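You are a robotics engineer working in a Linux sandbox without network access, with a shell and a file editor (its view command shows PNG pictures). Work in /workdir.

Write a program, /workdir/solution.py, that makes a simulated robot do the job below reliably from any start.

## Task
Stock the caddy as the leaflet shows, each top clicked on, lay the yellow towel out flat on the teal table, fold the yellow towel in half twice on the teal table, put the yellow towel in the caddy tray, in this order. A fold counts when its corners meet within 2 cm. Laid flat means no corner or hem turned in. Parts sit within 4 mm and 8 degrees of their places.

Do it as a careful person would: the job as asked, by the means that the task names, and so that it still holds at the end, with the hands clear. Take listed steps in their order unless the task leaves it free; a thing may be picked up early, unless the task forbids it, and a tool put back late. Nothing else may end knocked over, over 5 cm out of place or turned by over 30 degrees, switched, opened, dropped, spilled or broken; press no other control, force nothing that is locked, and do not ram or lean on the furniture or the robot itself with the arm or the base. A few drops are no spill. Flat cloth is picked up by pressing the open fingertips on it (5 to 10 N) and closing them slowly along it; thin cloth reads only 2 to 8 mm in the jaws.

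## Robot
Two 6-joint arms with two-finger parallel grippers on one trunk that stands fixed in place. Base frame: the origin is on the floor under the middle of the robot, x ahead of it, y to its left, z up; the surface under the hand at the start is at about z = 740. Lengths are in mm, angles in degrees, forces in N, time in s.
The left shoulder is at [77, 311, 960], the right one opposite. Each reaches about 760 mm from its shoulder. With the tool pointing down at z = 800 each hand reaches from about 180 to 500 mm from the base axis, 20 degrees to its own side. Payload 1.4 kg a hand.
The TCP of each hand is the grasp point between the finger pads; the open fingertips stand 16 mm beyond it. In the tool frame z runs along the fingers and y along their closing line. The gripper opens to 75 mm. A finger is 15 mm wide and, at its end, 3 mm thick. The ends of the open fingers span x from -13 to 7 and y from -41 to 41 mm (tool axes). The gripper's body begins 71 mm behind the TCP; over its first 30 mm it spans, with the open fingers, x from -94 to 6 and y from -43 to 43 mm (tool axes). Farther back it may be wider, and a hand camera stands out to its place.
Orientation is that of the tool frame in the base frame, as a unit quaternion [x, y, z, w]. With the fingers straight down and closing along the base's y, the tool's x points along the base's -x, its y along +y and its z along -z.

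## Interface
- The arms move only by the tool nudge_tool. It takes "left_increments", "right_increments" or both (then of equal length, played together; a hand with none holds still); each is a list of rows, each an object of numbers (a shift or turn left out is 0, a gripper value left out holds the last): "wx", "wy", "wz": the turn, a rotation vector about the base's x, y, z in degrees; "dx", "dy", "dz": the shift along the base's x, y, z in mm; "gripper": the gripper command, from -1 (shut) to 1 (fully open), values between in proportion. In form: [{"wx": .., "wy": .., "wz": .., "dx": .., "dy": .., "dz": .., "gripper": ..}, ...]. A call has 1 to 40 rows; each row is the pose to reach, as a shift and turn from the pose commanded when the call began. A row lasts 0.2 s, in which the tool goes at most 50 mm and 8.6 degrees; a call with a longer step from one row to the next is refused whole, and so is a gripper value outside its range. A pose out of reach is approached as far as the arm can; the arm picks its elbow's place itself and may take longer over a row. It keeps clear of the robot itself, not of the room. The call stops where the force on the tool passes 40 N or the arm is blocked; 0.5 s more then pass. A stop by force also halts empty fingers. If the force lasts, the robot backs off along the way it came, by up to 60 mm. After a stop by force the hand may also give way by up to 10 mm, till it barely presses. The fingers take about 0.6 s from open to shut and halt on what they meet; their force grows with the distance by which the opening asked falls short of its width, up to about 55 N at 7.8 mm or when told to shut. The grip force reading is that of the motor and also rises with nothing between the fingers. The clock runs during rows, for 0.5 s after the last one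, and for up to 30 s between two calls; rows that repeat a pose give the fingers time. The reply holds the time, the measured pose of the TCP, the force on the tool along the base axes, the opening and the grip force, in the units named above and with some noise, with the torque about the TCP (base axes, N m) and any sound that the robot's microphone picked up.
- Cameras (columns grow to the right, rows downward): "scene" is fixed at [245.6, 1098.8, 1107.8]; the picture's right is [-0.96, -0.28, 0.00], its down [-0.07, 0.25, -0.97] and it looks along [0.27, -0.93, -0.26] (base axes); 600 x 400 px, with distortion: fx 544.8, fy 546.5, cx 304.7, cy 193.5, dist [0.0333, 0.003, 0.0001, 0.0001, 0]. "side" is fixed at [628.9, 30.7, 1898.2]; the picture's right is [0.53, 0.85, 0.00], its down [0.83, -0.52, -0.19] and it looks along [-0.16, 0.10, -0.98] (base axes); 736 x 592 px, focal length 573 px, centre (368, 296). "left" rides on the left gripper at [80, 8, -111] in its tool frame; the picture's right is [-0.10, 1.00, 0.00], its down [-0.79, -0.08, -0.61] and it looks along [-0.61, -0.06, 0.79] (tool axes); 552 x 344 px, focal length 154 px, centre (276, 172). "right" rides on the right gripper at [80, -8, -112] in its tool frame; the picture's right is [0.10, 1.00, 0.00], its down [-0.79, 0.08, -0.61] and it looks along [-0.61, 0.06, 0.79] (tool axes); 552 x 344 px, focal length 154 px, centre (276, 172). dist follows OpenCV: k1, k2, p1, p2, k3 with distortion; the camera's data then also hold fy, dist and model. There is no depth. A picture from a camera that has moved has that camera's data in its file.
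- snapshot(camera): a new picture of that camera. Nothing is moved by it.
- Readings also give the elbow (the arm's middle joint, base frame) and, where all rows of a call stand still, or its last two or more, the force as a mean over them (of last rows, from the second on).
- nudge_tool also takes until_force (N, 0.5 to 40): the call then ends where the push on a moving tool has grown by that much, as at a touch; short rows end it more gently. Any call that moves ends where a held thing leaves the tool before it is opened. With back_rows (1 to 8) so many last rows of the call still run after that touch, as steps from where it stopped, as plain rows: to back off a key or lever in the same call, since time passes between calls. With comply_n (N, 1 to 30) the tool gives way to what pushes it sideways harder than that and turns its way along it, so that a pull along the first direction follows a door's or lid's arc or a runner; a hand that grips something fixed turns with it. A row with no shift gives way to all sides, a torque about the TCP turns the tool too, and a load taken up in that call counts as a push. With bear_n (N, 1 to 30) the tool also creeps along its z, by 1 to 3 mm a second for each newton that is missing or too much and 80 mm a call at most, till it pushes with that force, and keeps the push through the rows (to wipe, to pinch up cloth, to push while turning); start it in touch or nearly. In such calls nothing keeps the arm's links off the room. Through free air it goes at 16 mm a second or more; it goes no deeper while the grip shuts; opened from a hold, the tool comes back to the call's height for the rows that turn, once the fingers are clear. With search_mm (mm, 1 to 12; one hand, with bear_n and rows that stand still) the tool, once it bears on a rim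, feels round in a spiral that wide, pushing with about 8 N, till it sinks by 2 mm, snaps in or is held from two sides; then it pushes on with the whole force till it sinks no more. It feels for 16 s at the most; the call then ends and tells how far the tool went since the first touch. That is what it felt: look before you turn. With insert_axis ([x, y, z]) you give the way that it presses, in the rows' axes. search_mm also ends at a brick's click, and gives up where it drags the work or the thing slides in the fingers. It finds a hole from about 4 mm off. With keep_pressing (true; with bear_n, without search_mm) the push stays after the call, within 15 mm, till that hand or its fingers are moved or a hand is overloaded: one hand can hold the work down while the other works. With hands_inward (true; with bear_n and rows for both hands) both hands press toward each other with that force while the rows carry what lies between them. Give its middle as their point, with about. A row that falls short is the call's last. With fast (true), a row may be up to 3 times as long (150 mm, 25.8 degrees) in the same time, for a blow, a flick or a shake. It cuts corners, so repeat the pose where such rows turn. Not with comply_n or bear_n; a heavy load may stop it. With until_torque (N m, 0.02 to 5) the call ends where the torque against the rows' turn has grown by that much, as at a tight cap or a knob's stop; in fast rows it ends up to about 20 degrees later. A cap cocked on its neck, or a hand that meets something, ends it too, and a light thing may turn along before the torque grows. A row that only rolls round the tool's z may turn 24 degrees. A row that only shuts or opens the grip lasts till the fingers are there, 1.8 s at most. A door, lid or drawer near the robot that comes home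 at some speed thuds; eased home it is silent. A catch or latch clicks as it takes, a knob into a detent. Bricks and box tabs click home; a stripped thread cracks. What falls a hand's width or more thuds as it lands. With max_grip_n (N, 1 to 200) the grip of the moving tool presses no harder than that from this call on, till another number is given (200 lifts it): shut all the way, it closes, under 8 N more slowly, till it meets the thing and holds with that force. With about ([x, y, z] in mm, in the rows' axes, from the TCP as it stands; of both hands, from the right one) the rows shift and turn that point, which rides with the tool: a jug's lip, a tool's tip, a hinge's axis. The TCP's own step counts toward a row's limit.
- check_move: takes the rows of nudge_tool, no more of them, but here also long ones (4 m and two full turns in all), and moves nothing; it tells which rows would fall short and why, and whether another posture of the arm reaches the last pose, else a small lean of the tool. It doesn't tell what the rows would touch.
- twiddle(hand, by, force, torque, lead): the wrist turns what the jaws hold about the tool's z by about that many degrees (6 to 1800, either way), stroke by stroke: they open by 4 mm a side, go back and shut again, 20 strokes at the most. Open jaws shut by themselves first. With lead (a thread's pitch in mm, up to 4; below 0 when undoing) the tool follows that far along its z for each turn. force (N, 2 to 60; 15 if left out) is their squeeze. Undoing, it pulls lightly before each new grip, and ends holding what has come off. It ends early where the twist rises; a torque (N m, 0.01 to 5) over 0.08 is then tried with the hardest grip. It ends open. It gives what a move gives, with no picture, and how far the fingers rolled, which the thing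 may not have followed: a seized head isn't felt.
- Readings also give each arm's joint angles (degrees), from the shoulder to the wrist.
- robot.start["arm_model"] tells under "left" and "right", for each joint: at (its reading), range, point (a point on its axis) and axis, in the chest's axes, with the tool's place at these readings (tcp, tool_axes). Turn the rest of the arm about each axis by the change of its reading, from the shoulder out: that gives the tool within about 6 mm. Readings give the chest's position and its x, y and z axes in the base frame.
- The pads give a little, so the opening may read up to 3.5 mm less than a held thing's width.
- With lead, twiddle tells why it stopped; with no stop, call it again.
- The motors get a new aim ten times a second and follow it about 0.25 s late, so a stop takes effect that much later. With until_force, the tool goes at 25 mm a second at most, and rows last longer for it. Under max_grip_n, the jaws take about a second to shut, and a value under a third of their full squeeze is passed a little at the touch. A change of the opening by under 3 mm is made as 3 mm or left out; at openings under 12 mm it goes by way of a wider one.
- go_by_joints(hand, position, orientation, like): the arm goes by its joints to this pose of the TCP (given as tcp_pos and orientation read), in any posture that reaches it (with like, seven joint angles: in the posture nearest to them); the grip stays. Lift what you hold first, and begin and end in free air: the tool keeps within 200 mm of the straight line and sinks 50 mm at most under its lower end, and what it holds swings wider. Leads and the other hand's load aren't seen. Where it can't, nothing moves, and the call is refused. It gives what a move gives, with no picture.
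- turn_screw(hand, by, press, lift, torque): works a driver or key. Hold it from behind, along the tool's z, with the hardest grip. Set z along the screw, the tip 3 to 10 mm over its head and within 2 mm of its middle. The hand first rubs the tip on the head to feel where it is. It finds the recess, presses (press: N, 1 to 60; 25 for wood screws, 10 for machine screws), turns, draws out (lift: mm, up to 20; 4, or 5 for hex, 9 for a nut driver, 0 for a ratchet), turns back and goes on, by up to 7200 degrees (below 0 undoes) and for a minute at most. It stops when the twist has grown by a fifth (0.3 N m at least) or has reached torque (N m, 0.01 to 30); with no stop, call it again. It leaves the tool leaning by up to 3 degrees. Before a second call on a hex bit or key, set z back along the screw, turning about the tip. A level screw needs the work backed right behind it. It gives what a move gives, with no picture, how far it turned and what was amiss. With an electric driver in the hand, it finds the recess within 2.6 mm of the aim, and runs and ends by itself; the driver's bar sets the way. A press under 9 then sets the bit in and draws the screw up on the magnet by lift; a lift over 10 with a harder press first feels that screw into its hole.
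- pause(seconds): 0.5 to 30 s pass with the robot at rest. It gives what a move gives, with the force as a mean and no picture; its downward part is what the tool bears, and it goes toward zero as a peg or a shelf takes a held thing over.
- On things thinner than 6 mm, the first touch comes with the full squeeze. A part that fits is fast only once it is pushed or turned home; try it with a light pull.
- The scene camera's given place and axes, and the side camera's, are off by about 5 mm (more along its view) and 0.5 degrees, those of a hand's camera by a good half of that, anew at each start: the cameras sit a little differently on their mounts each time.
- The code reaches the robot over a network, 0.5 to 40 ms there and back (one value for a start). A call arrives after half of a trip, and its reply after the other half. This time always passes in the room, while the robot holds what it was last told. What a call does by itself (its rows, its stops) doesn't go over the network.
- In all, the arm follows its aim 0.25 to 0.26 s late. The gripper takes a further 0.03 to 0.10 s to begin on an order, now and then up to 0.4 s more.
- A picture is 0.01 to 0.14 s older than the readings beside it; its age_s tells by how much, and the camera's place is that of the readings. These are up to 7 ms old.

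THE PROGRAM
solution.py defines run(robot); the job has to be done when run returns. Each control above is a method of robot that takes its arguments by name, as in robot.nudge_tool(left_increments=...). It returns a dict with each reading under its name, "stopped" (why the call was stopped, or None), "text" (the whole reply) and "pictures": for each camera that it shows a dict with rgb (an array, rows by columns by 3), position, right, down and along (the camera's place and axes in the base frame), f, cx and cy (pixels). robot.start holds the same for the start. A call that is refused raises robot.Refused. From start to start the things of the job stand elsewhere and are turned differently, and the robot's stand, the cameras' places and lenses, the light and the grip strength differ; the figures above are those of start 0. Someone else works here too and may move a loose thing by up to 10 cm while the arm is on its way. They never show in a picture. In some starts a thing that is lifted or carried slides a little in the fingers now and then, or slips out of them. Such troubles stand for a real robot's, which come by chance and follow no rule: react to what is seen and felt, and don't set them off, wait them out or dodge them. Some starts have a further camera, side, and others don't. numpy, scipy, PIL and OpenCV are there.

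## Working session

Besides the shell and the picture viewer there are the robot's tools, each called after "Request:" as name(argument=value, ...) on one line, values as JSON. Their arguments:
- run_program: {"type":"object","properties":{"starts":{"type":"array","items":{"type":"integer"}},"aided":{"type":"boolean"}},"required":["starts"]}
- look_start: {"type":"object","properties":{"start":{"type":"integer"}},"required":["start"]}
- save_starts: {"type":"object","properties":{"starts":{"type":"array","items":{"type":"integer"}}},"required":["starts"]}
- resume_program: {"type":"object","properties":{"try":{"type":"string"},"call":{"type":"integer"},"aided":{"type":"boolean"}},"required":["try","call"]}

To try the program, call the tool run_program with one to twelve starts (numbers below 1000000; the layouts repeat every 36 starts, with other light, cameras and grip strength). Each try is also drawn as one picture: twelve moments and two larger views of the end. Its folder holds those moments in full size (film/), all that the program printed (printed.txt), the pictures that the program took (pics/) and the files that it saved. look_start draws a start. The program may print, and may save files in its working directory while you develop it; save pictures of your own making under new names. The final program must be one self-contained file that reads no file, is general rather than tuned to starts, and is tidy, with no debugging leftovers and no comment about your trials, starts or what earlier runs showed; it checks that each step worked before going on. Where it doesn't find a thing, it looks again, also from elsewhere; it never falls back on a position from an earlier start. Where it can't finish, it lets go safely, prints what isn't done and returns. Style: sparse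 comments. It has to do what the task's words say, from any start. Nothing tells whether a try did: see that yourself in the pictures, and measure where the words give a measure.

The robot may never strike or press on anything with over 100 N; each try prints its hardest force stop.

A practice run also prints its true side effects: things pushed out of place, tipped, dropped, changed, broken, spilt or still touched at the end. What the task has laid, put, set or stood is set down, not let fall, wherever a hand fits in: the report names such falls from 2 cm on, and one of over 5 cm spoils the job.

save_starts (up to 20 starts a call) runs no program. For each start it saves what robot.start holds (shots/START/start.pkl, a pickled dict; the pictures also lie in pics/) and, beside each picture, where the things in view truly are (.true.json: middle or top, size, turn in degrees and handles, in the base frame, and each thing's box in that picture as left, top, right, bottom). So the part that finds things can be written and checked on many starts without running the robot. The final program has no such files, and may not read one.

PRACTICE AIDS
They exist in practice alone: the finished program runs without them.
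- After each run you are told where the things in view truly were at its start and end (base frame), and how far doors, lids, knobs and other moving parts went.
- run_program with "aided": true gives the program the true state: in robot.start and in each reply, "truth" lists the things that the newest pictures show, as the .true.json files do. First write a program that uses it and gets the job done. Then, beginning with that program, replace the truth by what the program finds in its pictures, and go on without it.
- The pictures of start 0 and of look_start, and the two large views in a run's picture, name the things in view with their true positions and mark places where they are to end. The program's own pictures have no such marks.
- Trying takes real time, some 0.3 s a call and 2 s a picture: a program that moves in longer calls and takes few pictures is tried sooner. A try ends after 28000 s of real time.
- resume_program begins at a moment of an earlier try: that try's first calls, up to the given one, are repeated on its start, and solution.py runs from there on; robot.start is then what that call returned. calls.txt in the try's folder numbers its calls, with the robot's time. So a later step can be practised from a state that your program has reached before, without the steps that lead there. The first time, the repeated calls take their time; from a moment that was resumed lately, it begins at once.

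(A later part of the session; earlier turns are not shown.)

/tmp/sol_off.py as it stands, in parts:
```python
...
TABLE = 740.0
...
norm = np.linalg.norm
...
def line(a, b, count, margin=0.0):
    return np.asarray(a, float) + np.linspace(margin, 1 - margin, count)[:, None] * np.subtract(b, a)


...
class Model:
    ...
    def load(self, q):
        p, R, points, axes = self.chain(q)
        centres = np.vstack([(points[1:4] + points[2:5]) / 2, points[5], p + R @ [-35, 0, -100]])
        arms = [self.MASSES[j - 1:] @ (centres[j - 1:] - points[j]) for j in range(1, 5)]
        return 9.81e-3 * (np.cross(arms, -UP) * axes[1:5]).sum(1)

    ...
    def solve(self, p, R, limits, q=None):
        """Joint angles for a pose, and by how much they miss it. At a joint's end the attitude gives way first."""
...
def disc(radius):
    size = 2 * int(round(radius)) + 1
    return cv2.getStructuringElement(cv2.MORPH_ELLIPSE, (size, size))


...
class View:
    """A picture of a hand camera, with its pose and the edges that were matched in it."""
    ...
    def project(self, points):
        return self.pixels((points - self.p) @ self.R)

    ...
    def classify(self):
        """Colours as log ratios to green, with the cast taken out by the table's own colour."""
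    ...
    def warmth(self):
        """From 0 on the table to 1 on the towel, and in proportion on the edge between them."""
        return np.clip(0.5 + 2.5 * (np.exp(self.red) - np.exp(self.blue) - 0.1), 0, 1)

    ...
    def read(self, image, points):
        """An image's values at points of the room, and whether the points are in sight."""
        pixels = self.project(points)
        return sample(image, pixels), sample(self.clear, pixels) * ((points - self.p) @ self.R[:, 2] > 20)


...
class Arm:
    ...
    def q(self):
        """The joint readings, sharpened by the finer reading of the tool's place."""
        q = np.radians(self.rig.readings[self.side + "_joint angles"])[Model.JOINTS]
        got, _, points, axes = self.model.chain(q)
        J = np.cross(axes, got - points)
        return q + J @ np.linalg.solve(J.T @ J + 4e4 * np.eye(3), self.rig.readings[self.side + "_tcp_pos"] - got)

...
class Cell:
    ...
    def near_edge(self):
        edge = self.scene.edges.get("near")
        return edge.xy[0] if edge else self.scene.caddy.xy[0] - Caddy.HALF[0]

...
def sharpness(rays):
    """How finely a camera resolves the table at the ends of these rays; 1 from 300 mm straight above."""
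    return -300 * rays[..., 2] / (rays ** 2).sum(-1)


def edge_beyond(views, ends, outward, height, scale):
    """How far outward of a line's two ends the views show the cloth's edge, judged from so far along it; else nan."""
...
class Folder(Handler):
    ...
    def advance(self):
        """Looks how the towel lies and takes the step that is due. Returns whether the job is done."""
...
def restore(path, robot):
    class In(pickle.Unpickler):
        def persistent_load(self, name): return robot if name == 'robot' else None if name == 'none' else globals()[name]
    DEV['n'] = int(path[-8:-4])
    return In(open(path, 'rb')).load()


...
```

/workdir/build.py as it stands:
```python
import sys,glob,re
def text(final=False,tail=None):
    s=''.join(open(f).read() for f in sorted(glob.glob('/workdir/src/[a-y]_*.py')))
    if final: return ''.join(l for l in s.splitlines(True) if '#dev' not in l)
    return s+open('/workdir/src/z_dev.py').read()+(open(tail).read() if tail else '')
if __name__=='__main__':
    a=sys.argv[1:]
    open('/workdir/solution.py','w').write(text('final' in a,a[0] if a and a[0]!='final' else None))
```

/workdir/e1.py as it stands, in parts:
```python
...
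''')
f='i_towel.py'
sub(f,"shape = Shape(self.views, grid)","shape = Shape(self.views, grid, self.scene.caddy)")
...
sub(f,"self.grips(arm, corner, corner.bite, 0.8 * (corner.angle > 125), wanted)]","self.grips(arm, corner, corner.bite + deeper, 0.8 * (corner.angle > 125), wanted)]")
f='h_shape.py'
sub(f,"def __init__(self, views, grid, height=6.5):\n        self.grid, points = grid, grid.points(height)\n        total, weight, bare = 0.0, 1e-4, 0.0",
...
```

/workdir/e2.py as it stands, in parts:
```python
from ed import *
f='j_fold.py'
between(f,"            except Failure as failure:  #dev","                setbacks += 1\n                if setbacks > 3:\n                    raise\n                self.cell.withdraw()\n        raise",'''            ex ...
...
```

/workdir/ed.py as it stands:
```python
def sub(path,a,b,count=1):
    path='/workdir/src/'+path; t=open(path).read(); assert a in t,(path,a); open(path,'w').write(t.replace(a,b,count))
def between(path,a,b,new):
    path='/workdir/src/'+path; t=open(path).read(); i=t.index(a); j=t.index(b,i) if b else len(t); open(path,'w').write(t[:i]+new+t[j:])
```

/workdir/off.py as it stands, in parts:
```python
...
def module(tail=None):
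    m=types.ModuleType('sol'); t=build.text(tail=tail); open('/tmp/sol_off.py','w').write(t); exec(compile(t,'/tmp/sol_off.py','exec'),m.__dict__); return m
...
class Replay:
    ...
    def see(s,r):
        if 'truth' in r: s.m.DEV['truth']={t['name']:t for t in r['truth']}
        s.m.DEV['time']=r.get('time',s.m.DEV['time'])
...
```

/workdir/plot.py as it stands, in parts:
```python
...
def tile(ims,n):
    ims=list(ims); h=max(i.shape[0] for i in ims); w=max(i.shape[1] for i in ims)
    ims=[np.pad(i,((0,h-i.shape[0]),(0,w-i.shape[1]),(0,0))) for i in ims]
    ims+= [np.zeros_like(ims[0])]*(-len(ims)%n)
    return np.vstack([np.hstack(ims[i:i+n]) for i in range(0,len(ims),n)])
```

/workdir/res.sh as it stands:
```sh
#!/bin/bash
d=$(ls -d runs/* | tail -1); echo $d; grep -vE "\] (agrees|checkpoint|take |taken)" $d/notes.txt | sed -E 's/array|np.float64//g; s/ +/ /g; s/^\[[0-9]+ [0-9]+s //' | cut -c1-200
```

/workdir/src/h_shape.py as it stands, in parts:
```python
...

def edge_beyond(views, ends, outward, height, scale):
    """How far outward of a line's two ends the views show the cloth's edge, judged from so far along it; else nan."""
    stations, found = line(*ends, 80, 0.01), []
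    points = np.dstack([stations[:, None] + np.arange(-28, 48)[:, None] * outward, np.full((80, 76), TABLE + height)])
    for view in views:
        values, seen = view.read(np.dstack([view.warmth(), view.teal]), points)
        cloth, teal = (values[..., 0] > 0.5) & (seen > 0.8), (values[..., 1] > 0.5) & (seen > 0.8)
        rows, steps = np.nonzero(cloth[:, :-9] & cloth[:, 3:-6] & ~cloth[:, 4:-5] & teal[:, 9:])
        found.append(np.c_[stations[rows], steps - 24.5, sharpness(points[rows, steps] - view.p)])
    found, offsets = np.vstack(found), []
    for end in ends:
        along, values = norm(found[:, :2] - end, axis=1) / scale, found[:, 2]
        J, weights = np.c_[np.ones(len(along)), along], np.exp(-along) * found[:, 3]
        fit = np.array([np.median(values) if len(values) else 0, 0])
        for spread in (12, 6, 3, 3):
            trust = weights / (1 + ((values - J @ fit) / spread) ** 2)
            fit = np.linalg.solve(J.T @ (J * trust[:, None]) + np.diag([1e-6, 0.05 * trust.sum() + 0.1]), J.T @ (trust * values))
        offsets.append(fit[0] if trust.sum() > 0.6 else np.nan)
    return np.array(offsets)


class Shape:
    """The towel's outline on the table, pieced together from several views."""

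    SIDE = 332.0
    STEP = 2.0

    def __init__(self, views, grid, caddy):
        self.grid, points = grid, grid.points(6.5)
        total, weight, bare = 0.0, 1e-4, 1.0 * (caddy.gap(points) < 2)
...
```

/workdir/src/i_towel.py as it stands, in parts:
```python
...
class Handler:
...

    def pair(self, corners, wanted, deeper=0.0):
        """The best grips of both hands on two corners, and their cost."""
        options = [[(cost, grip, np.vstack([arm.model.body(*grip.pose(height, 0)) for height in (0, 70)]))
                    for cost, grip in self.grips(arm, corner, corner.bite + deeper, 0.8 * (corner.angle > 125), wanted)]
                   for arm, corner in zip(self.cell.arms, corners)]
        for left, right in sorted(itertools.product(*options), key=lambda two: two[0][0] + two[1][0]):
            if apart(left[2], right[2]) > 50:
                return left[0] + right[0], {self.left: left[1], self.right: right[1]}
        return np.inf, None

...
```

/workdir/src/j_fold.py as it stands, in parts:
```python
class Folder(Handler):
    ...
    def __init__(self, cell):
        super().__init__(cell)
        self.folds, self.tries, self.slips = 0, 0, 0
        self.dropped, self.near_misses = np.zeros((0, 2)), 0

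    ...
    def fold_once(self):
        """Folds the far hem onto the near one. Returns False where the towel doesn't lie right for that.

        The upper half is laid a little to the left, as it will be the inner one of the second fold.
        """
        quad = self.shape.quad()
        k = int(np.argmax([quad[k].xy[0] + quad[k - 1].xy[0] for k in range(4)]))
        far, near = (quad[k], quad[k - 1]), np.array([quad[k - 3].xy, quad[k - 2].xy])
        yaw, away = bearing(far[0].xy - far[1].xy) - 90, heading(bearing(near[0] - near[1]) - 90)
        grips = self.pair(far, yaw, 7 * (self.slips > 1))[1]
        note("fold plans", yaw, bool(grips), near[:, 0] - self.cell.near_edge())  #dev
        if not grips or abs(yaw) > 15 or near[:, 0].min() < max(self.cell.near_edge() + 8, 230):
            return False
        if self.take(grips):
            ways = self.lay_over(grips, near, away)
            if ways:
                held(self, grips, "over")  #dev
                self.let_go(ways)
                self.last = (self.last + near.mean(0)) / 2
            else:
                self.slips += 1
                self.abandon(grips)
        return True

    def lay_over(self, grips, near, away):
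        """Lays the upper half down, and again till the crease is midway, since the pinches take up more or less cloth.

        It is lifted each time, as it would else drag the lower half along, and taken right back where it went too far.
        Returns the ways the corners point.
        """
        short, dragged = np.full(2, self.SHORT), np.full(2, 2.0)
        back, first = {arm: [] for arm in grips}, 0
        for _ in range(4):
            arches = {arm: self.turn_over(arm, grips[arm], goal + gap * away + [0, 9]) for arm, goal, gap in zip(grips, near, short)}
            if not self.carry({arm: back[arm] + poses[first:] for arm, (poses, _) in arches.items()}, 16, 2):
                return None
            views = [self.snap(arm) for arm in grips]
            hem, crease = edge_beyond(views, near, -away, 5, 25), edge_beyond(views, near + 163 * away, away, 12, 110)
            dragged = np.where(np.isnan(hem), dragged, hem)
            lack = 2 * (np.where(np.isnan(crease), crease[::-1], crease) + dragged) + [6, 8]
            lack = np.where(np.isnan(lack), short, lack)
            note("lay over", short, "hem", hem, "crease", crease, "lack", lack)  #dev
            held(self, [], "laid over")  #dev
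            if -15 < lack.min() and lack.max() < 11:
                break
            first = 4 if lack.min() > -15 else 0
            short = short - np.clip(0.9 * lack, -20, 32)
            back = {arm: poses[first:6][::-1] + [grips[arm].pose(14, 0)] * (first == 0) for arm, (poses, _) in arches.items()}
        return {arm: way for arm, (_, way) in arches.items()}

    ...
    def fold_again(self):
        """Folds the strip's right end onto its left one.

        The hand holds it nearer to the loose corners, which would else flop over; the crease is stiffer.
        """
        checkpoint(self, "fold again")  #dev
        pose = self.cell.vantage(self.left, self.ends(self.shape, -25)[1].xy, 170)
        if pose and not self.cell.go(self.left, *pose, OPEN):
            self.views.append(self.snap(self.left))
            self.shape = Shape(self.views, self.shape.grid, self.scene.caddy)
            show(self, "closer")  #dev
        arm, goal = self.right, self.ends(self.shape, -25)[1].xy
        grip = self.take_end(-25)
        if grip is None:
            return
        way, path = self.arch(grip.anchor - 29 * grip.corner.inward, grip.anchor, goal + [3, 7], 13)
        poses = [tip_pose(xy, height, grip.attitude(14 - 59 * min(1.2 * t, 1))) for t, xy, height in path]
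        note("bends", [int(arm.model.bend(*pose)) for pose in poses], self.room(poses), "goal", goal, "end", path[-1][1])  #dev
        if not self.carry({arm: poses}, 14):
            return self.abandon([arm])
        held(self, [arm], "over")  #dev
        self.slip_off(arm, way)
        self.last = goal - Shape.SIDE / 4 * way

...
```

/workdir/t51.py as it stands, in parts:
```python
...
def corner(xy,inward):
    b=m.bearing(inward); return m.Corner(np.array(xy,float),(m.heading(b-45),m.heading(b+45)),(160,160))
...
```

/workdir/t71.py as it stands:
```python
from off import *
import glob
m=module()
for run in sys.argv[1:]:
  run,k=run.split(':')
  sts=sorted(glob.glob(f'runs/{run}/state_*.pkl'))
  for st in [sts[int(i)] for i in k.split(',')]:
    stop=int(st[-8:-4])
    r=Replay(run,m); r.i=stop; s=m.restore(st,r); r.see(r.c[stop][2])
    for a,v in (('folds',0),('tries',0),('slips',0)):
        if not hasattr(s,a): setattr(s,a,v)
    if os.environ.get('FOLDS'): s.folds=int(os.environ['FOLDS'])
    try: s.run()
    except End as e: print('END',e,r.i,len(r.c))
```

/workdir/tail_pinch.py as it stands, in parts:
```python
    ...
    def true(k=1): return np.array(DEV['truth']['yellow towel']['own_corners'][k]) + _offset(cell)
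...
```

```bash
cd /workdir; for r in 036_start260 035_start249; do echo $r; grep -A9 "fold plans" runs/$r/notes.txt | grep -v "checkpoint\|agrees\|course\|arch right" | cut -c1-210 | sed 's/np.float64//g; s/array//g'; done; cat t72.py
```

```text
036_start260
[250 378s 1048r] fold plans 0.20 True [23.  45.6]
[255 386s 1060r] take left yaw -21 tilt 31 al 0.87 bite 29.00 [610.7  89.3] moved [-1.5  0.3] angle 91 true 0 at [-4.1 -0.9  3. ]
[255 386s 1060r] take right yaw 18 tilt 18 al 0.87 bite 29.00 [ 611.8 -235.4] moved [-1.3  1.4] angle 80 true 1 at [-4.5  3.7  7. ]
[257 392s 1079r] shut [(2.9, ([2.5, 2.7, 2. ]), (8.7)), (4.3, ([ 2.7, -6.3,  3. ]), (8.7))]
[260 394s 1088r] taken [('left', 2.4, ([592.,  68.,   7.])), ('right', 1.9, ([ 595., -212.,    9.]))] (587 72 10) (596 -212 16) (298 -235 3) (280 92 6)
[260 394s 1088r] arch left twist -86.76 1 0 end [302.3  80.3]
[261 400s 1113r] ABANDON [('left', 0.0), ('right', 1.7)]
--
[293 462s 1341r] fold plans -0.17 True [27.9 26. ]
[298 470s 1353r] take left yaw -14 tilt 31 al 0.87 bite 29.00 [610.6  79.9] moved [-0.1  0.5] angle 94 true 0 at [-2.5 -1.7  3. ]
[298 470s 1353r] take right yaw 27 tilt 18 al 0.97 bite 29.00 [ 609.7 -253.6] moved [-1.   0.8] angle 89 true 1 at [-0.7  5.6  3. ]
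[300 477s 1370r] shut [(1.9, ([2.5, 0.4, 2.1]), (8.1)), (3.4, ([ 3.9, -3.5,  3.2]), (9.9))]
[304 481s 1385r] taken [('left', 1.7, ([597.,  56.,   6.])), ('right', 1.9, ([ 593., -231.,    8.]))] (605 75 3) (593 -231 9) (283 -244 7) (286 82 9)
[304 481s 1385r] arch left twist -93.14 1 0 end [304.3  70. ]
[305 487s 1413r] ABANDON [('left', 0.0), ('right', 1.7)]
--
[342 562s 1615r] fold plans 2.58 True [19.8 27.6]
[345 566s 1623r] take left yaw -12 tilt 31 al 0.87 bite 36.00 [602.8  95.1] moved [-2.2  0.8] angle 92 true 0 at [ 1.5 -2.   3. ]
[345 566s 1623r] take right yaw 36 tilt 25 al 0.97 bite 36.00 [ 617.6 -235.2] moved [-3.8  2.8] angle 94 true 1 at [-3.8  2.2 11. ]
[347 572s 1644r] shut [(4.6, ([2.4, 1.8, 1.3]), (8.6)), (2.4, ([ 5.5, -4. ,  3.1]), (8.8))]
[350 574s 1655r] taken [('left', 4.6, ([586.,  65.,   7.])), ('right', 2.4, ([ 590., -207.,    9.]))] (594 66 8) (588 -208 22) (285 -237 6) (279 90 12)
[350 574s 1655r] arch left twist -95.32 1 0 end [298.6  74.9]
[353 581s 1683r] lay over [14. 14.] hem [11.8  0.6] crease [-14.1  -0.2] lack [1.6 8.8]
035_start249
[264 403s 921r] fold plans 1.25 True [16.3 25.8]
[268 409s 930r] take left yaw -18 tilt 37 al 0.87 bite 29.00 [599.8   8. ] moved [-3.  0.] angle 82 true 2 at [-6.4 -0.9  4. ]
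[268 409s 930r] take right yaw 17 tilt 18 al 0.87 bite 29.00 [ 606.9 -316. ] moved [-2.7  1. ] angle 90 true 1 at [-2.8  3.1  6. ]
[270 416s 948r] shut [(3.0, ([1.3, 4.4, 0.1]), (8.6)), (4.4, ([ 3.7, -4.9,  0.8]), (9.2))]
[273 418s 956r] taken [('left', 2.7, ([584., -14.,  10.])), ('right', 1.7, ([ 591., -293.,    7.]))] (279 -322 5) (589 -295 16) (581 -12 10) (270 6 3)
[273 418s 956r] arch left twist -89.80 1 0 end [294.8 -11. ]
[276 425s 983r] lay over [16. 16.] hem [0.9 7.7] crease [14.8  9.8] lack [39.4 34.9]
--
[310 499s 1191r] fold plans -0.90 True [25.8 20.8]
[314 506s 1203r] take left yaw -12 tilt 43 al 0.87 bite 29.00 [606.3  -6.2] moved [-2.3  0.4] angle 91 true 2 at [ 1.5 -2.2  3. ]
[314 506s 1203r] take right yaw 23 tilt 18 al 0.97 bite 29.00 [ 601.  -340.6] moved [-2.6  0.3] angle 94 true 1 at [1.  5.4 3. ]
[316 513s 1225r] shut [(2.9, ([ 2.5,  4.3, -0.1]), (7.9)), (3.6, ([ 3.2, -3.9,  1. ]), (8.4))]
[317 514s 1231r] stopped: stopped in row 4 (left hand): the held thing left the tool; the commanded pose is now the measured one
[319 514s 1233r] taken [('left', 0.4, ([598., -29.,   6.])), ('right', 3.4, ([ 587., -318.,    5.]))] (275 -334 7) (589 -319 8) (607 -16 3) (281 -6 7)
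[326 528s 1265r] shape (275 -334 7) (598 -333 3) (608 -12 4) (281 -6 7) open 1.00 top 10.00 area 1.00 SPREAD 463.22
--
[326 528s 1266r] fold plans -1.37 True [30.5 25.7]
[330 536s 1282r] take left yaw -14 tilt 43 al 0.87 bite 29.00 [609.8 -11.4] moved [-2.5  0.6] angle 94 true 2 at [ 1.1 -1.1  4. ]
[330 536s 1282r] take right yaw 13 tilt 18 al 0.87 bite 29.00 [ 602.1 -335.3] moved [-2.   1.8] angle 102 true 1 at [-1.7  0.6  3. ]
[332 543s 1313r] shut [(4.4, ([ 0.9,  4.4, -0.2]), (8.7)), (4.4, ([ 1.9, -6.3,  1.6]), (8.0))]
[335 545s 1327r] taken [('left', 3.8, ([596., -34.,  10.])), ('right', 3.8, ([ 588., -314.,    7.]))] (274 -332 6) (589 -316 6) (596 -33 9) (288 -3 7)
[335 545s 1328r] arch left twist -93.03 1 0 end [305.9 -21.3]
[336 550s 1357r] stopped: stopped in row 18 (left hand): the held thing left the tool; the commanded pose is now the measured one
--
[465 804s 2259r] fold plans -0.58 True [22.6 15.5]
[470 812s 2272r] take left yaw -15 tilt 37 al 0.87 bite 29.00 [601.9  -1.9] moved [-2.3  0.1] angle 90 true 2 at [-0.2 -2.1  3. ]
[470 812s 2272r] take right yaw 28 tilt 18 al 0.97 bite 29.00 [ 598.5 -336.8] moved [-3.   1.2] angle 89 true 3 at [-1.1  3.7  4. ]
[472 820s 2295r] shut [(3.4, ([ 1.8,  3.7, -0.3]), (8.8)), (3.6, ([ 2.4, -2.3,  1.1]), (8.2))]
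[476 823s 2316r] taken [('left', 2.9, ([587., -24.,   6.])), ('right', 3.4, ([ 579., -314.,    7.]))] (268 -323 8) (277 0 16) (591 -24 14) (579 -315 10)
[476 823s 2317r] arch left twist -92.77 1 0 end [297.5  -9.2]
[479 830s 2352r] lay over [16. 16.] hem [ 2.4 -0.9] crease [-2.3  4.5] lack [8.2 7.1]
import re,glob,sys,numpy as np
for pat in sys.argv[1:]:
  for run in sorted(glob.glob('runs/'+pat),key=lambda s:int(s.split('start')[1])):
    on=False
    for l in open(run+'/notes.txt'):
        if 'fold plans' in l: on=True; o=run[5:]; n=0
        if not on: continue
        m=re.search(r'take (\w+) yaw (-?\d+) tilt (\d+) al ([\d.]+) bite (\d+)',l)
        if m: o+=' %s y%4s t%2s al%s b%s'%(m[1][0],*m.groups()[1:])
        if 'lay over' in l: n+=1
        if re.search(r'\] (taken|over|ABANDON) ',l):
            o+=' | %s %s'%(re.search(r'\] (\w+)',l)[1],re.findall(r"'(?:left|right)', ([\d.]+)",l))
        if 'checkpoint pass' in l: print(o,n); on=False
```

```bash
cd /workdir; python3 - <<'EOF'
import json,glob,pickle
for k in range(36):
    fs=glob.glob(f'shots/{k}/**/*.true.json',recursive=True)
    d={}
    for f in fs:
        t=json.load(open(f)); t=t if isinstance(t,list) else t.get('things',t)
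        for x in t: d[x['name']]=x
    c=d.get('waxing caddy',{}).get('centre'); print(k,c and c[:2],end=' | ')
EOF
cat t63.py; ls runs/036_start280/pics | head -3; ls runs/036_start280/pics | wc -l
```

```text
0 [420.0, 305.0] | 1 [320.0, 305.0] | 2 [370.0, 155.0] | 3 [320.0, 355.0] | 4 [470.0, 305.0] | 5 [370.0, 355.0] | 6 [370.0, 255.0] | 7 [370.0, 355.0] | 8 [420.0, 305.0] | 9 [370.0, 255.0] | 10 [370.0, 355.0] | 11 [370.0, 305.0] | 12 [370.0, 205.0] | 13 [320.0, 205.0] | 14 [420.0, 305.0] | 15 [320.0, 155.0] | 16 [320.0, 255.0] | 17 [370.0, 205.0] | 18 [420.0, 405.0] | 19 [420.0, 305.0] | 20 [320.0, 405.0] | 21 [420.0, 305.0] | 22 [420.0, 155.0] | 23 [320.0, 305.0] | 24 [420.0, 305.0] | 25 [370.0, 305.0] | 26 [420.0, 305.0] | 27 [470.0, 355.0] | 28 [470.0, 355.0] | 29 [420.0, 305.0] | 30 [320.0, 305.0] | 31 [320.0, 255.0] | 32 [420.0, 255.0] | 33 [420.0, 205.0] | 34 [370.0, 355.0] | 35 [420.0, 355.0] | import re,glob,cv2,plot,sys
ims=[]; B=sys.argv[1]
for s in map(int,sys.argv[2:]):
    L=open(f'runs/{B}_start{s}/notes.txt').read().splitlines()
    i=[k for k,l in enumerate(L) if "checkpoint fold again" in l][0]
    n=int([l for l in L[:i] if '] shape' in l][-1][1:].split()[0]); m=int([l for l in L[i:] if '] shape' in l][0][1:].split()[0])
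    a=cv2.imread(f'runs/{B}_start{s}/{n:04d}_shape.png')[105:295,45:355]; b=cv2.imread(f'runs/{B}_start{s}/{m:04d}_shape.png')[105:295,105:295]
    im=cv2.resize(cv2.hconcat([a,b]),None,fx=1.4,fy=1.4,interpolation=cv2.INTER_CUBIC); cv2.putText(im,str(s),(3,14),0,.5,(255,255,255)); ims.append(im)
cv2.imwrite('v/a.png',plot.tile(ims,2))
000_left.json
000_left.png
000_right.json
410
```

```bash
cd /workdir; python3 t72.py '03[3456]*' | awk '{$1=$1};1' | sed "s/'//g" | cut -c1-130
```

```text
033_start73 l y -29 t25 al0.97 b29 r y 31 t25 al0.97 b29 | taken [3.2, 2.7] | over [3.0, 2.7] 3
033_start74 l y -11 t37 al0.87 b29 r y 34 t25 al0.97 b29 | taken [2.6, 3.6] | over [2.4, 3.2] 3
033_start76 l y -16 t37 al0.87 b29 r y 38 t37 al0.97 b29 | taken [3.4, 3.5] | over [3.2, 3.4] 1
033_start77 l y -33 t25 al0.97 b29 r y 34 t18 al0.97 b29 | taken [3.0, 2.8] | over [2.8, 2.8] 3
033_start79 l y -28 t31 al0.97 b29 r y 14 t18 al0.87 b29 | taken [2.8, 2.8] | over [2.8, 2.8] 3
033_start80 l y -17 t31 al0.87 b29 r y 32 t18 al0.97 b29 | taken [3.0, 3.6] | over [2.6, 2.6] 2
033_start85 l y -48 t37 al1.00 b29 r y 16 t18 al0.87 b29 | taken [3.2, 3.5] | over [3.5, 3.5] 2
033_start99 l y -32 t43 al0.97 b29 r y 33 t31 al0.97 b29 | taken [3.4, 3.8] | over [3.4, 3.4] 1
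034_start112 l y -14 t43 al0.87 b29 r y 16 t43 al0.71 b34 | taken [3.2, 3.2] | over [3.1, 1.6] 1
034_start130 l y -11 t43 al0.87 b29 r y 32 t25 al0.97 b29 | taken [2.8, 3.6] | over [1.8, 3.0] 1
033_start141 l y -21 t47 al0.87 b29 r y 28 t18 al0.97 b29 | taken [4.7, 2.7] | over [4.7, 2.7] 2
034_start146 l y -16 t43 al0.87 b29 r y 28 t25 al0.97 b29 | taken [3.0, 3.3] | over [3.3, 3.0] 1
035_start218 l y -14 t43 al0.87 b29 r y 16 t25 al0.87 b29 | taken [3.1, 2.7] | over [3.1, 2.7] 4
035_start220 l y -16 t37 al0.87 b29 r y 37 t37 al0.97 b29 | taken [2.7, 3.4] | over [2.0, 2.0] 2
035_start223 l y -34 t31 al0.97 b29 r y 29 t18 al0.97 b29 | taken [3.5, 2.4] | over [3.0, 2.4] 4
035_start228 l y -58 t37 al0.97 b29 r y 33 t18 al0.97 b29 | taken [3.8, 2.3] | over [1.1, 2.3] 3
035_start228 l y -12 t37 al0.87 b29 r y 27 t18 al0.97 b29 | taken [3.8, 3.0] | over [3.4, 2.7] 3
035_start229 l y -30 t31 al0.97 b29 r y 32 t25 al0.97 b29 | taken [3.3, 3.7] | over [3.3, 1.9] 2
035_start231 l y -45 t43 al1.00 b29 r y 33 t25 al0.97 b29 | taken [2.9, 4.2] | over [2.9, 3.8] 3
035_start234 l y -32 t25 al0.97 b29 r y 32 t25 al0.97 b29 | taken [3.7, 0.3] 0
035_start234 l y -33 t31 al0.97 b29 r y 33 t25 al0.97 b29 | taken [3.7, 3.2] | over [3.4, 3.2] 3
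035_start236 l y -34 t25 al0.97 b29 r y 26 t18 al0.97 b29 | taken [3.0, 3.6] | over [2.6, 3.4] 4
035_start238 l y -19 t43 al0.87 b29 r y 41 t31 al0.97 b29 | taken [2.7, 1.5] | over [2.7, 1.5] 4
035_start243 l y -27 t37 al0.97 b36 r y 32 t31 al0.97 b29 | taken [4.7, 3.2] | over [4.6, 3.2] 1
035_start246 l y -31 t31 al0.97 b29 r y 33 t18 al0.97 b29 | taken [4.3, 3.4] | over [3.1, 1.9] 2
035_start249 l y -18 t37 al0.87 b29 r y 17 t18 al0.87 b29 | taken [2.7, 1.7] | ABANDON [0.0, 1.7] 1
035_start249 l y -12 t43 al0.87 b29 r y 23 t18 al0.97 b29 | taken [0.4, 3.4] 0
035_start249 l y -14 t43 al0.87 b29 r y 13 t18 al0.87 b29 | taken [3.8, 3.8] | ABANDON [0.0, 3.6] 0
035_start249 l y -15 t37 al0.87 b29 r y 28 t18 al0.97 b29 | taken [2.9, 3.4] | over [2.9, 2.7] 4
036_start252 l y -29 t31 al0.97 b29 r y 32 t25 al0.97 b29 | taken [4.4, 3.2] | over [4.0, 2.8] 3
036_start253 l y -37 t25 al0.97 b29 r y 32 t18 al0.97 b29 | taken [2.6, 3.6] | over [2.6, 3.4] 2
036_start255 l y -20 t31 al0.87 b29 r y 30 t18 al0.97 b29 | taken [2.8, 3.6] | over [2.8, 3.4] 3
036_start257 l y -29 t25 al0.97 b29 r y 18 t18 al0.87 b29 | taken [2.5, 2.8] | over [2.4, 2.6] 2
036_start258 l y -4 t31 al0.71 b34 r y 28 t18 al0.97 b29 | taken [3.9, 2.5] | over [3.9, 2.5] 1
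036_start260 l y -21 t31 al0.87 b29 r y 18 t18 al0.87 b29 | taken [2.4, 1.9] | ABANDON [0.0, 1.7] 0
036_start260 l y -14 t31 al0.87 b29 r y 27 t18 al0.97 b29 | taken [1.7, 1.9] | ABANDON [0.0, 1.7] 0
036_start260 l y -12 t31 al0.87 b36 r y 36 t25 al0.97 b36 | taken [4.6, 2.4] | over [4.6, 2.4] 1
036_start261 l y -59 t31 al0.97 b29 r y 31 t18 al0.97 b29 | taken [3.1, 2.5] | over [3.4, 2.5] 2
036_start262 l y -33 t25 al0.97 b29 r y 23 t18 al0.87 b29 | taken [3.8, 2.7] | over [3.4, 2.7] 3
036_start263 l y -64 t25 al0.97 b29 r y 17 t18 al0.87 b29 | taken [3.1, 2.8] | over [3.1, 2.8] 3
036_start266 l y -15 t31 al0.87 b29 r y 29 t18 al0.97 b29 | taken [1.9, 1.9] | over [1.9, 1.5] 2
036_start269 l y -34 t47 al0.97 b29 r y 34 t18 al0.97 b29 | taken [2.9, 3.8] | over [2.9, 3.6] 1
036_start280 l y -30 t43 al0.97 b29 r y 30 t31 al0.97 b29 | taken [2.5, 2.5] | over [2.2, 2.0] 2
036_start280 l y -25 t37 al0.97 b29 r y 31 t31 al0.97 b29 | taken [3.1, 1.7] 0
```

```bash
cd /workdir; cat > t74.py <<'EOF'
from off import *
import plot
m=module()
run,st=sys.argv[1].split(':')
r=Replay(run,m); r.i=int(st); s=m.restore(f'runs/{run}/state_{int(st):04d}.pkl',r); r.see(r.c[int(st)][2])
eb=m.edge_beyond; ims=[]
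def wrapped(views,ends,outward,height,scale):
    out=eb(views,ends,outward,height,scale)
    if scale==25:
        for v in views:
            im=np.ascontiguousarray(np.clip(v.rgb,0,255).astype(np.uint8)[...,::-1])
            stations=m.line(*ends,80,0.01)
            points=np.dstack([stations[:,None]+np.arange(-28,48)[:,None]*outward,np.full((80,76),m.TABLE+height)])
            values,seen=v.read(np.dstack([v.warmth(),v.teal]),points)
            cloth,teal=(values[...,0]>0.5)&(seen>0.8),(values[...,1]>0.5)&(seen>0.8)
            rows,steps=np.nonzero(cloth[:,:-9]&cloth[:,3:-6]&~cloth[:,4:-5]&teal[:,9:])
            im=cv2.resize(im,None,fx=1.5,fy=1.5)
            for p in v.project(points[:,28]): cv2.circle(im,tuple(np.int32(p*1.5)),1,(255,0,0),-1)
            for p in v.project(points[rows,steps+3]): cv2.circle(im,tuple(np.int32(p*1.5)),1,(0,0,255),-1)
            ims.append(im); print(list(zip(rows.tolist(),(steps-24.5).tolist()))[:14])
    return out
m.edge_beyond=wrapped
try: s.advance()
except End as e: print(e)
cv2.imwrite('v/a.png',plot.tile(ims[:4],2))
EOF
grep "checkpoint pass" runs/036_start280/notes.txt | head -8; python3 t74.py 036_start280:287 | cut -c1-200 | tail -14
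```

```text
[181 253s 594r] checkpoint pass
[196 294s 717r] checkpoint pass
[211 330s 817r] checkpoint pass
[239 381s 921r] checkpoint pass
[264 423s 1062r] checkpoint pass
[286 462s 1211r] checkpoint pass
[313 509s 1367r] checkpoint pass
[338 551s 1493r] checkpoint passTraceback (most recent call last):
  File "/workdir/t74.py", line 5, in <module>
    r=Replay(run,m); r.i=int(st); s=m.restore(f'runs/{run}/state_{int(st):04d}.pkl',r); r.see(r.c[int(st)][2])
                                    ~~~~~~~~~^^^^^^^^^^^^^^^^^^^^^^^^^^^^^^^^^^^^^^^^^
  File "/tmp/sol_off.py", line 2714, in restore
    return In(open(path, 'rb')).load()
              ~~~~^^^^^^^^^^^^
FileNotFoundError: [Errno 2] No such file or directory: 'runs/036_start280/state_0287.pkl'
```

```bash
cd /workdir; python3 t74.py 036_start280:286 | cut -c1-250 | tail -14
```

```text
[302 487s 4r] taken [('left', 2.5, array([644.,  59.,   8.])), ('right', 2.5, array([ 644., -225.,    7.]))] (339 87 7) (338 -238 3) (638 -226 11) (644 62 7)
[302 487s 4r] arch left twist -77.85 1 0 end [358.4  77.7]
[302 487s 4r] arch right twist 77.90 1 0 end [ 359.5 -213.1]
[(1, 0.5), (6, 9.5), (8, 8.5), (9, 8.5), (10, 8.5), (11, 7.5), (12, 7.5)]
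[(71, -11.5), (72, -11.5), (73, -11.5), (74, -11.5), (75, -11.5), (76, -11.5), (77, -11.5), (78, -11.5), (79, -13.5)]
[305 494s 4r] lay over [14. 14.] hem [  0.2 -12.4] crease [-13.3  12.8] lack [-20.3   8.9]
[305 494s 4r] laid over [] (324 84 8) (343 -238 4) (363 -211 17) (374 71 16)
[305 494s 4r] arch left twist -77.85 1 0 end [376.5  77.4]
[305 494s 4r] arch right twist 77.90 1 0 end [ 351.5 -213. ]
[(1, -3.5)]
[(73, -13.5), (74, -13.5), (75, -12.5), (76, -12.5), (77, -12.5), (78, -12.5), (79, -19.5)]
[309 506s 4r] lay over [32.3  6. ] hem [ -3.5 -13.9] crease [-1.9 10.3] lack [-4.7  0.8]
[309 506s 4r] laid over [] (319 83 7) (343 -236 4) (355 -210 17) (392 73 15)
[312 506s 5r] over [('left', 2.2, array([388.,  68.,  17.])), ('right', 2.0, array([ 355., -208.,   10.]))] (319 83 7) (343 -236 4) (355 -210 17) (392 73 15)
```

View /workdir/v/a.png

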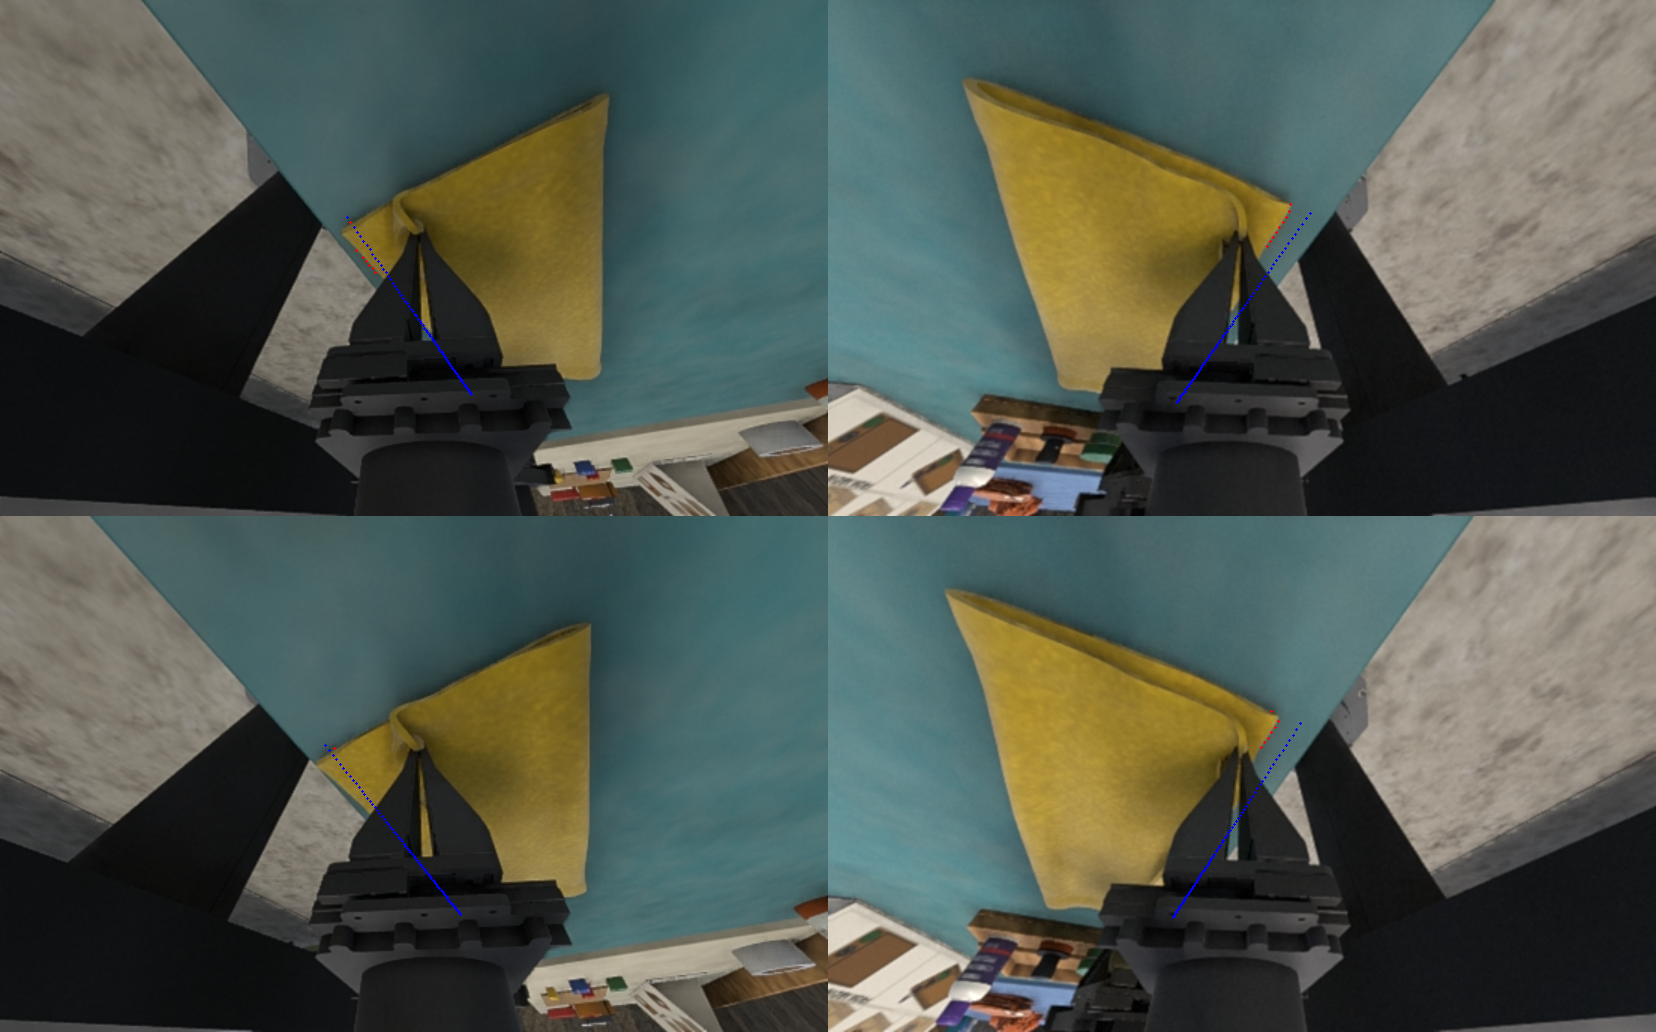

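```bash
cd /workdir; cat > t75.py <<'EOF'
# collect lay-over views
from off import *
import glob,re
m=module(); data=[]
m.note=lambda *a:None; m.show=lambda *a:None
def pts(t): return np.array([[float(x) for x in q.split()] for q in re.findall(r'\((-?\d+ -?\d+ -?\d+)\)',t)])
eb=m.edge_beyond
for run in sorted(glob.glob('runs/036_*')):
    L=open(run+'/notes.txt').read().splitlines(); run=run[5:]
    for i,l in enumerate(L):
        if 'fold plans' not in l: continue
        st=int([x for x in L[:i] if 'checkpoint pass' in x][-1][1:].split()[0])
        truth=[]
        for x in L[i:]:
            if 'checkpoint' in x: break
            if 'laid over' in x: truth.append(pts(x))
        if not truth: continue
        r=Replay(run,m); r.i=st; s=m.restore(f'runs/{run}/state_{st:04d}.pkl',r); r.see(r.c[st][2])
        def wrapped(views,ends,outward,height,scale):
            if scale==25 and truth:
                data.append((run,[(np.uint8(v.rgb),np.uint8(v.clear),v.p,v.R,v.focal,v.centre) for v in views],ends,outward,s.cell.near_edge(),truth.pop(0)))
            return eb(views,ends,outward,height,scale)
        m.edge_beyond=wrapped
        try: s.advance()
        except End as e: print(run,e)
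pickle.dump(data,open('/tmp/lay.pkl','wb')); print(len(data))
EOF
python3 t75.py; cat > t76.py <<'EOF'
from off import *
m=module(); from numpy.linalg import norm
def view(t):
    v=m.View.__new__(m.View); v.rgb=np.float32(t[0]); v.clear=np.float32(t[1]); v.p,v.R,v.focal,v.centre=t[2:]; v.classify(); return v
def new(views, ends, outward, height, scale, edge):
    stations, found = m.line(*ends, 80, 0.01), []
    points = np.dstack([stations[:, None] + np.arange(-28, 48)[:, None] * outward, np.full((80, 76), m.TABLE + height)])
    for view in views:
        values, seen = view.read(np.dstack([view.warmth()*cv2.dilate(view.cloth(),m.disc(1)), view.teal]), points)
        cloth, bare = (values[..., 0] > 0.5) & (seen > 0.8), ((values[..., 1] > 0.5) | (points[...,0]<edge+5)&(values[..., 0] < 0.5)) & (seen > 0.8)
        rows, steps = np.nonzero(cloth[:, :-9] & cloth[:, 3:-6] & ~cloth[:, 4:-5] & bare[:, 9:])
        found.append(np.c_[stations[rows], steps - 24.5, m.sharpness(points[rows, steps] - view.p)])
    found, offsets = np.vstack(found), []
    for end in ends:
        along, values = norm(found[:, :2] - end, axis=1), found[:, 2]
        J, weights = np.c_[np.ones(len(along)), along], np.exp(-along/scale) * found[:, 3]
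        fit = np.array([np.median(values) if len(values) else 0, 0])
        for spread in (12, 6, 3, 3):
            trust = weights / (1 + ((values - J @ fit) / spread) ** 2)
            fit = np.linalg.solve(J.T @ (J * trust[:, None]) + np.diag([1e-6, 600 * (trust.sum() + 2)]), J.T @ (trust * values))
        offsets.append(fit[0] if trust.sum() > 0.6 else np.nan)
    return np.array(offsets)
E=[]
for run,vs,ends,out,edge,c in pickle.load(open('/tmp/lay.pkl','rb')):
    vs=[view(t) for t in vs]
    low=[c[np.argmin(norm(c[:,:2]-e,axis=1)+3*c[:,2])] for e in ends]
    t=np.array([(l[:2]-e)@out for l,e in zip(low,ends)])
    a,b=m.edge_beyond(vs,ends,out,5,25),new(vs,ends,out,5,25,edge)
    ca,cb=m.edge_beyond(vs,ends-163*out,-out,12,110),new(vs,ends-163*out,-out,12,110,edge)
    print(run,t,a,b,'crease',ca,cb); E.append(np.r_[a-t,b-t])
print(np.nanmedian(E,0),np.nanstd(E,0))
EOF
python3 t76.py
```

```text
27
036_start252 [ 1.6 -6.7] [ 4.  -3.9] [ 4.2 -3. ] crease [-1.3 15.9] [-2.6 14.4]
036_start252 [ 6.6 -1.7] [9.  0.5] [9.3 0.5] crease [-7.8  1.4] [-10.1  -0.5]
036_start252 [10.6  0.3] [13.1  0.6] [13.1  1.8] crease [-11.  -6.] [-13.3  -7.2]
036_start253 [ 1.8 -1.5] [3.9 1.5] [2.6 2.1] crease [10.2 11.9] [ 5.9 10.1]
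036_start253 [ 5.9 -0.5] [6.1 1. ] [5.5 0.4] crease [-4.9 -6. ] [-13.1  -9. ]
036_start255 [ 1.3 -0.6] [2.  1.9] [2.4 2.5] crease [-3.   1.6] [-6.8  0.2]
036_start255 [2.3 3.4] [4.2 5.7] [4.4 6.1] crease [ 2.2 -6.8] [-1.3 -8.5]
036_start255 [8.3 9.4] [ 8.9 12. ] [ 9.8 12.6] crease [ -7.4 -14.2] [-11.8 -16.2]
036_start257 [0.1 3. ] [3.7 5.5] [3.9 6. ] crease [10.4 -4.5] [ 6.  -6.1]
036_start257 [11.2  6. ] [5.4 8.6] [7.6 9.1] crease [-12.   -8.7] [-17.2 -11.5]
036_start258 [ 2.2 -1.9] [2.9 1.4] [3.5 2.6] crease [-5.8 -3.2] [-7.5 -3.2]
036_start260 [ 7.7 -3. ] [11.8  0.6] [11.9  1.1] crease [-14.1  -0.2] [-16.   -1.9]
036_start261 [-3.3 -3.9] [-1.  -1.9] [-0.8 -0.9] crease [11.8 15.5] [ 8.3 14.4]
036_start261 [-0.3  0.1] [1.5 0.8] [1.6 2. ] crease [-1.6 -1.6] [-5.8 -3.7]
036_start262 [-2.   1.6] [0.  4.5] [0.2 4.5] crease [13.2  1.7] [11.2 -0. ]
036_start262 [2.  4.6] [3.5 7.7] [3.2 7.5] crease [-9.  -4.7] [-10.2  -6.6]
036_start262 [ 4.  10.6] [ 5.6 13. ] [ 5.7 12.6] crease [ -9.9 -14.2] [-12.  -15.3]
036_start263 [-5.4 -8.5] [-2.5 -5.4] [-2.5 -4. ] crease [13.2 10.1] [9.6 9.2]
036_start263 [-1.4 -3.4] [ 1.5 -1.8] [ 1.5 -1. ] crease [-2.   5.5] [-6.4  3.6]
036_start263 [ 1.6 -1.4] [ 3.9 -0.1] [4.  2.2] crease [-4.1 -2.7] [-8.3 -4.4]
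036_start266 [ 2.7 -4. ] [ 5.7 -0.1] [ 5.7 -0.3] crease [-5.8 14.4] [-8.1 13.5]
036_start266 [7.7 0. ] [10.7  3.1] [10.6  3. ] crease [-10.5  -4.1] [-13.4  -5.3]
036_start269 [-4.8 -0.1] [-2.5  2. ] [-2.5  2.4] crease [ 3.4 -2.6] [-0.2 -4.7]
036_start280 [  6.7 -15.9] [  0.2 -12.4] [  8.9 -12. ] crease [-13.3  12.8] [-16.9   8.3]
036_start280 [ 11.7 -15.9] [ -3.5 -13.9] [ 12.9 -13.2] crease [-1.9 10.3] [-3.9  7.2]
036_start280 [-10.2  -1.2] [-6.4  2.8] [-5.9  2.2] crease [16.  -2.8] [12.5 -2.7]
036_start280 [-7.2  1.8] [-5.   4.8] [-5.1  4.5] crease [ 6.1 -7.3] [ 2.5 -8.4]
[2.2 2.6 2.2 3. ] [4.  0.9 1.5 0.8]
```

```bash
cd /workdir; cat > e3.py <<'EOF'
from ed import *
between('h_shape.py',"def edge_beyond(","class Shape:",'''def edge_beyond(views, ends, outward, height, scale, brink=0.0):
    """How far outward of a line's two ends the views show the cloth's edge, judged from so far along it; else nan.

    Short of the x of the table's brink there is no teal to be seen beside the cloth.
    """
    stations, found = line(*ends, 80, 0.01), []
    points = np.dstack([stations[:, None] + np.arange(-28, 48)[:, None] * outward, np.full((80, 76), TABLE + height)])
    for view in views:
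        values, seen = view.read(np.dstack([view.warmth(), view.teal, view.cloth()]), points)
        warm, teal, yellow = (values > 0.5).transpose(2, 0, 1) & (seen > 0.8)
        floor = (points[..., 0] < brink + 5) & ~yellow & (seen > 0.8)
        cloth, bare = warm & ~floor, teal | floor
        rows, steps = np.nonzero(cloth[:, :-9] & cloth[:, 3:-6] & ~cloth[:, 4:-5] & bare[:, 9:])
        found.append(np.c_[stations[rows], steps - 24.5, sharpness(points[rows, steps] - view.p)])
    found, offsets = np.vstack(found), []
    for end in ends:
        along, values = norm(found[:, :2] - end, axis=1), found[:, 2]
        J, weights = np.c_[np.ones(len(along)), along], np.exp(-along / scale) * found[:, 3]
        fit = np.array([np.median(values) if len(values) else 0, 0])
        for spread in (12, 6, 3, 3):
            trust = weights / (1 + ((values - J @ fit) / spread) ** 2)
            fit = np.linalg.solve(J.T @ (J * trust[:, None]) + np.diag([1e-6, 600 * (trust.sum() + 2)]), J.T @ (trust * values))
        offsets.append(fit[0] if trust.sum() > 0.6 else np.nan)
    return np.array(offsets)


''')
f='j_fold.py'
sub(f,"            hem, crease = edge_beyond(views, near, -away, 5, 25), edge_beyond(views, near + 163 * away, away, 12, 110)\n",
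"            hem = edge_beyond(views, near, -away, 5, 25, self.cell.near_edge())\n            crease = edge_beyond(views, near + 163 * away, away, 12, 110)\n")
sub(f,"self.folds, self.tries, self.slips = 0, 0, 0","self.folds, self.tries = 0, 0")
sub(f,"                self.slips += 1\n","")
sub(f,"grips = self.pair(far, yaw, 7 * (self.slips > 1))[1]","grips = self.pair(far, yaw, 35.0)[1]")
sub(f,"+ [0, 9]) for arm, goal, gap","+ [0, 7]) for arm, goal, gap")
sub(f,"+ dragged) + [6, 8]","+ dragged) + [7, 5]")
sub(f,"goal + [3, 7], 13)","goal + [1, 5], 13)")
f='i_towel.py'
sub(f,"def pair(self, corners, wanted, deeper=0.0):","def pair(self, corners, wanted, bite=None):")
sub(f,"corner.bite + deeper,","bite or corner.bite,")
EOF
python3 e3.py; sed -i 's/a,b=m.edge_beyond(vs,ends,out,5,25),/a,b=m.edge_beyond(vs,ends,out,5,25,edge),/' t76.py; python3 t76.py | tail -12
```

```text
036_start262 [ 4.  10.6] [ 5.7 12.6] [ 5.7 12.6] crease [ -9.9 -14.2] [-12.  -15.3]
036_start263 [-5.4 -8.5] [-2.5 -4. ] [-2.5 -4. ] crease [13.2 10.1] [9.6 9.2]
036_start263 [-1.4 -3.4] [ 1.5 -1. ] [ 1.5 -1. ] crease [-2.   5.5] [-6.4  3.6]
036_start263 [ 1.6 -1.4] [4.  2.2] [4.  2.2] crease [-4.1 -2.7] [-8.3 -4.4]
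036_start266 [ 2.7 -4. ] [ 5.7 -0.3] [ 5.7 -0.3] crease [-5.8 14.4] [-8.1 13.5]
036_start266 [7.7 0. ] [10.7  3. ] [10.6  3. ] crease [-10.5  -4.1] [-13.4  -5.3]
036_start269 [-4.8 -0.1] [-2.5  2.4] [-2.5  2.4] crease [ 3.4 -2.6] [-0.2 -4.7]
036_start280 [  6.7 -15.9] [  9.9 -11.9] [  8.9 -12. ] crease [-13.3  12.8] [-16.9   8.3]
036_start280 [ 11.7 -15.9] [ 14.2 -13.2] [ 12.9 -13.2] crease [-1.9 10.3] [-3.9  7.2]
036_start280 [-10.2  -1.2] [-5.9  2.4] [-5.9  2.2] crease [16.  -2.8] [12.5 -2.7]
036_start280 [-7.2  1.8] [-4.8  4.7] [-5.1  4.5] crease [ 6.1 -7.3] [ 2.5 -8.4]
[2.5 3.  2.2 3. ] [1.4 0.8 1.5 0.8]
```

```bash
cd /workdir; python3 -c "
from ed import *
sub('j_fold.py','+ dragged) + [7, 5]','+ dragged) + [8, 6]')"; python3 t74.py 036_start280:286 2>&1 | cut -c1-200 | tail -3; python3 t71.py 036_start253:-7 | cut -c1-160 | grep "lay over\|END\|rror\|end"; python3 build.py
```

```text
  File "/tmp/sol_off.py", line 2451, in lay_over
    hem = edge_beyond(views, near, -away, 5, 25, self.cell.near_edge())
TypeError: wrapped() takes 5 positional arguments but 6 were given
[235 329s 7r] arch left twist -70.66 1 0 end [292.4  89.8]
[235 329s 7r] arch right twist 75.83 1 0 end [ 290.4 -191.2]
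[238 335s 8r] lay over [14. 14.] hem [4.2 2.1] crease [10.2 11.9] lack [36.9 34.2]
[238 335s 8r] arch left twist -70.66 0.75 0 end [260.7  90.7]
[238 335s 8r] arch right twist 75.83 0.75 0 end [ 259.6 -190.5]
[241 340s 8r] lay over [-18.  -16.7] hem [6.6 1.2] crease [-4.9 -6. ] lack [11.4 -3.5]
[241 340s 8r] arch left twist -70.66 0.75 0 end [250.6  90.9]
[241 340s 8r] arch right twist 75.83 0.75 0 end [ 262.7 -190.6]
END diverged at 242: snapshot vs nudge_tool 242 305
```

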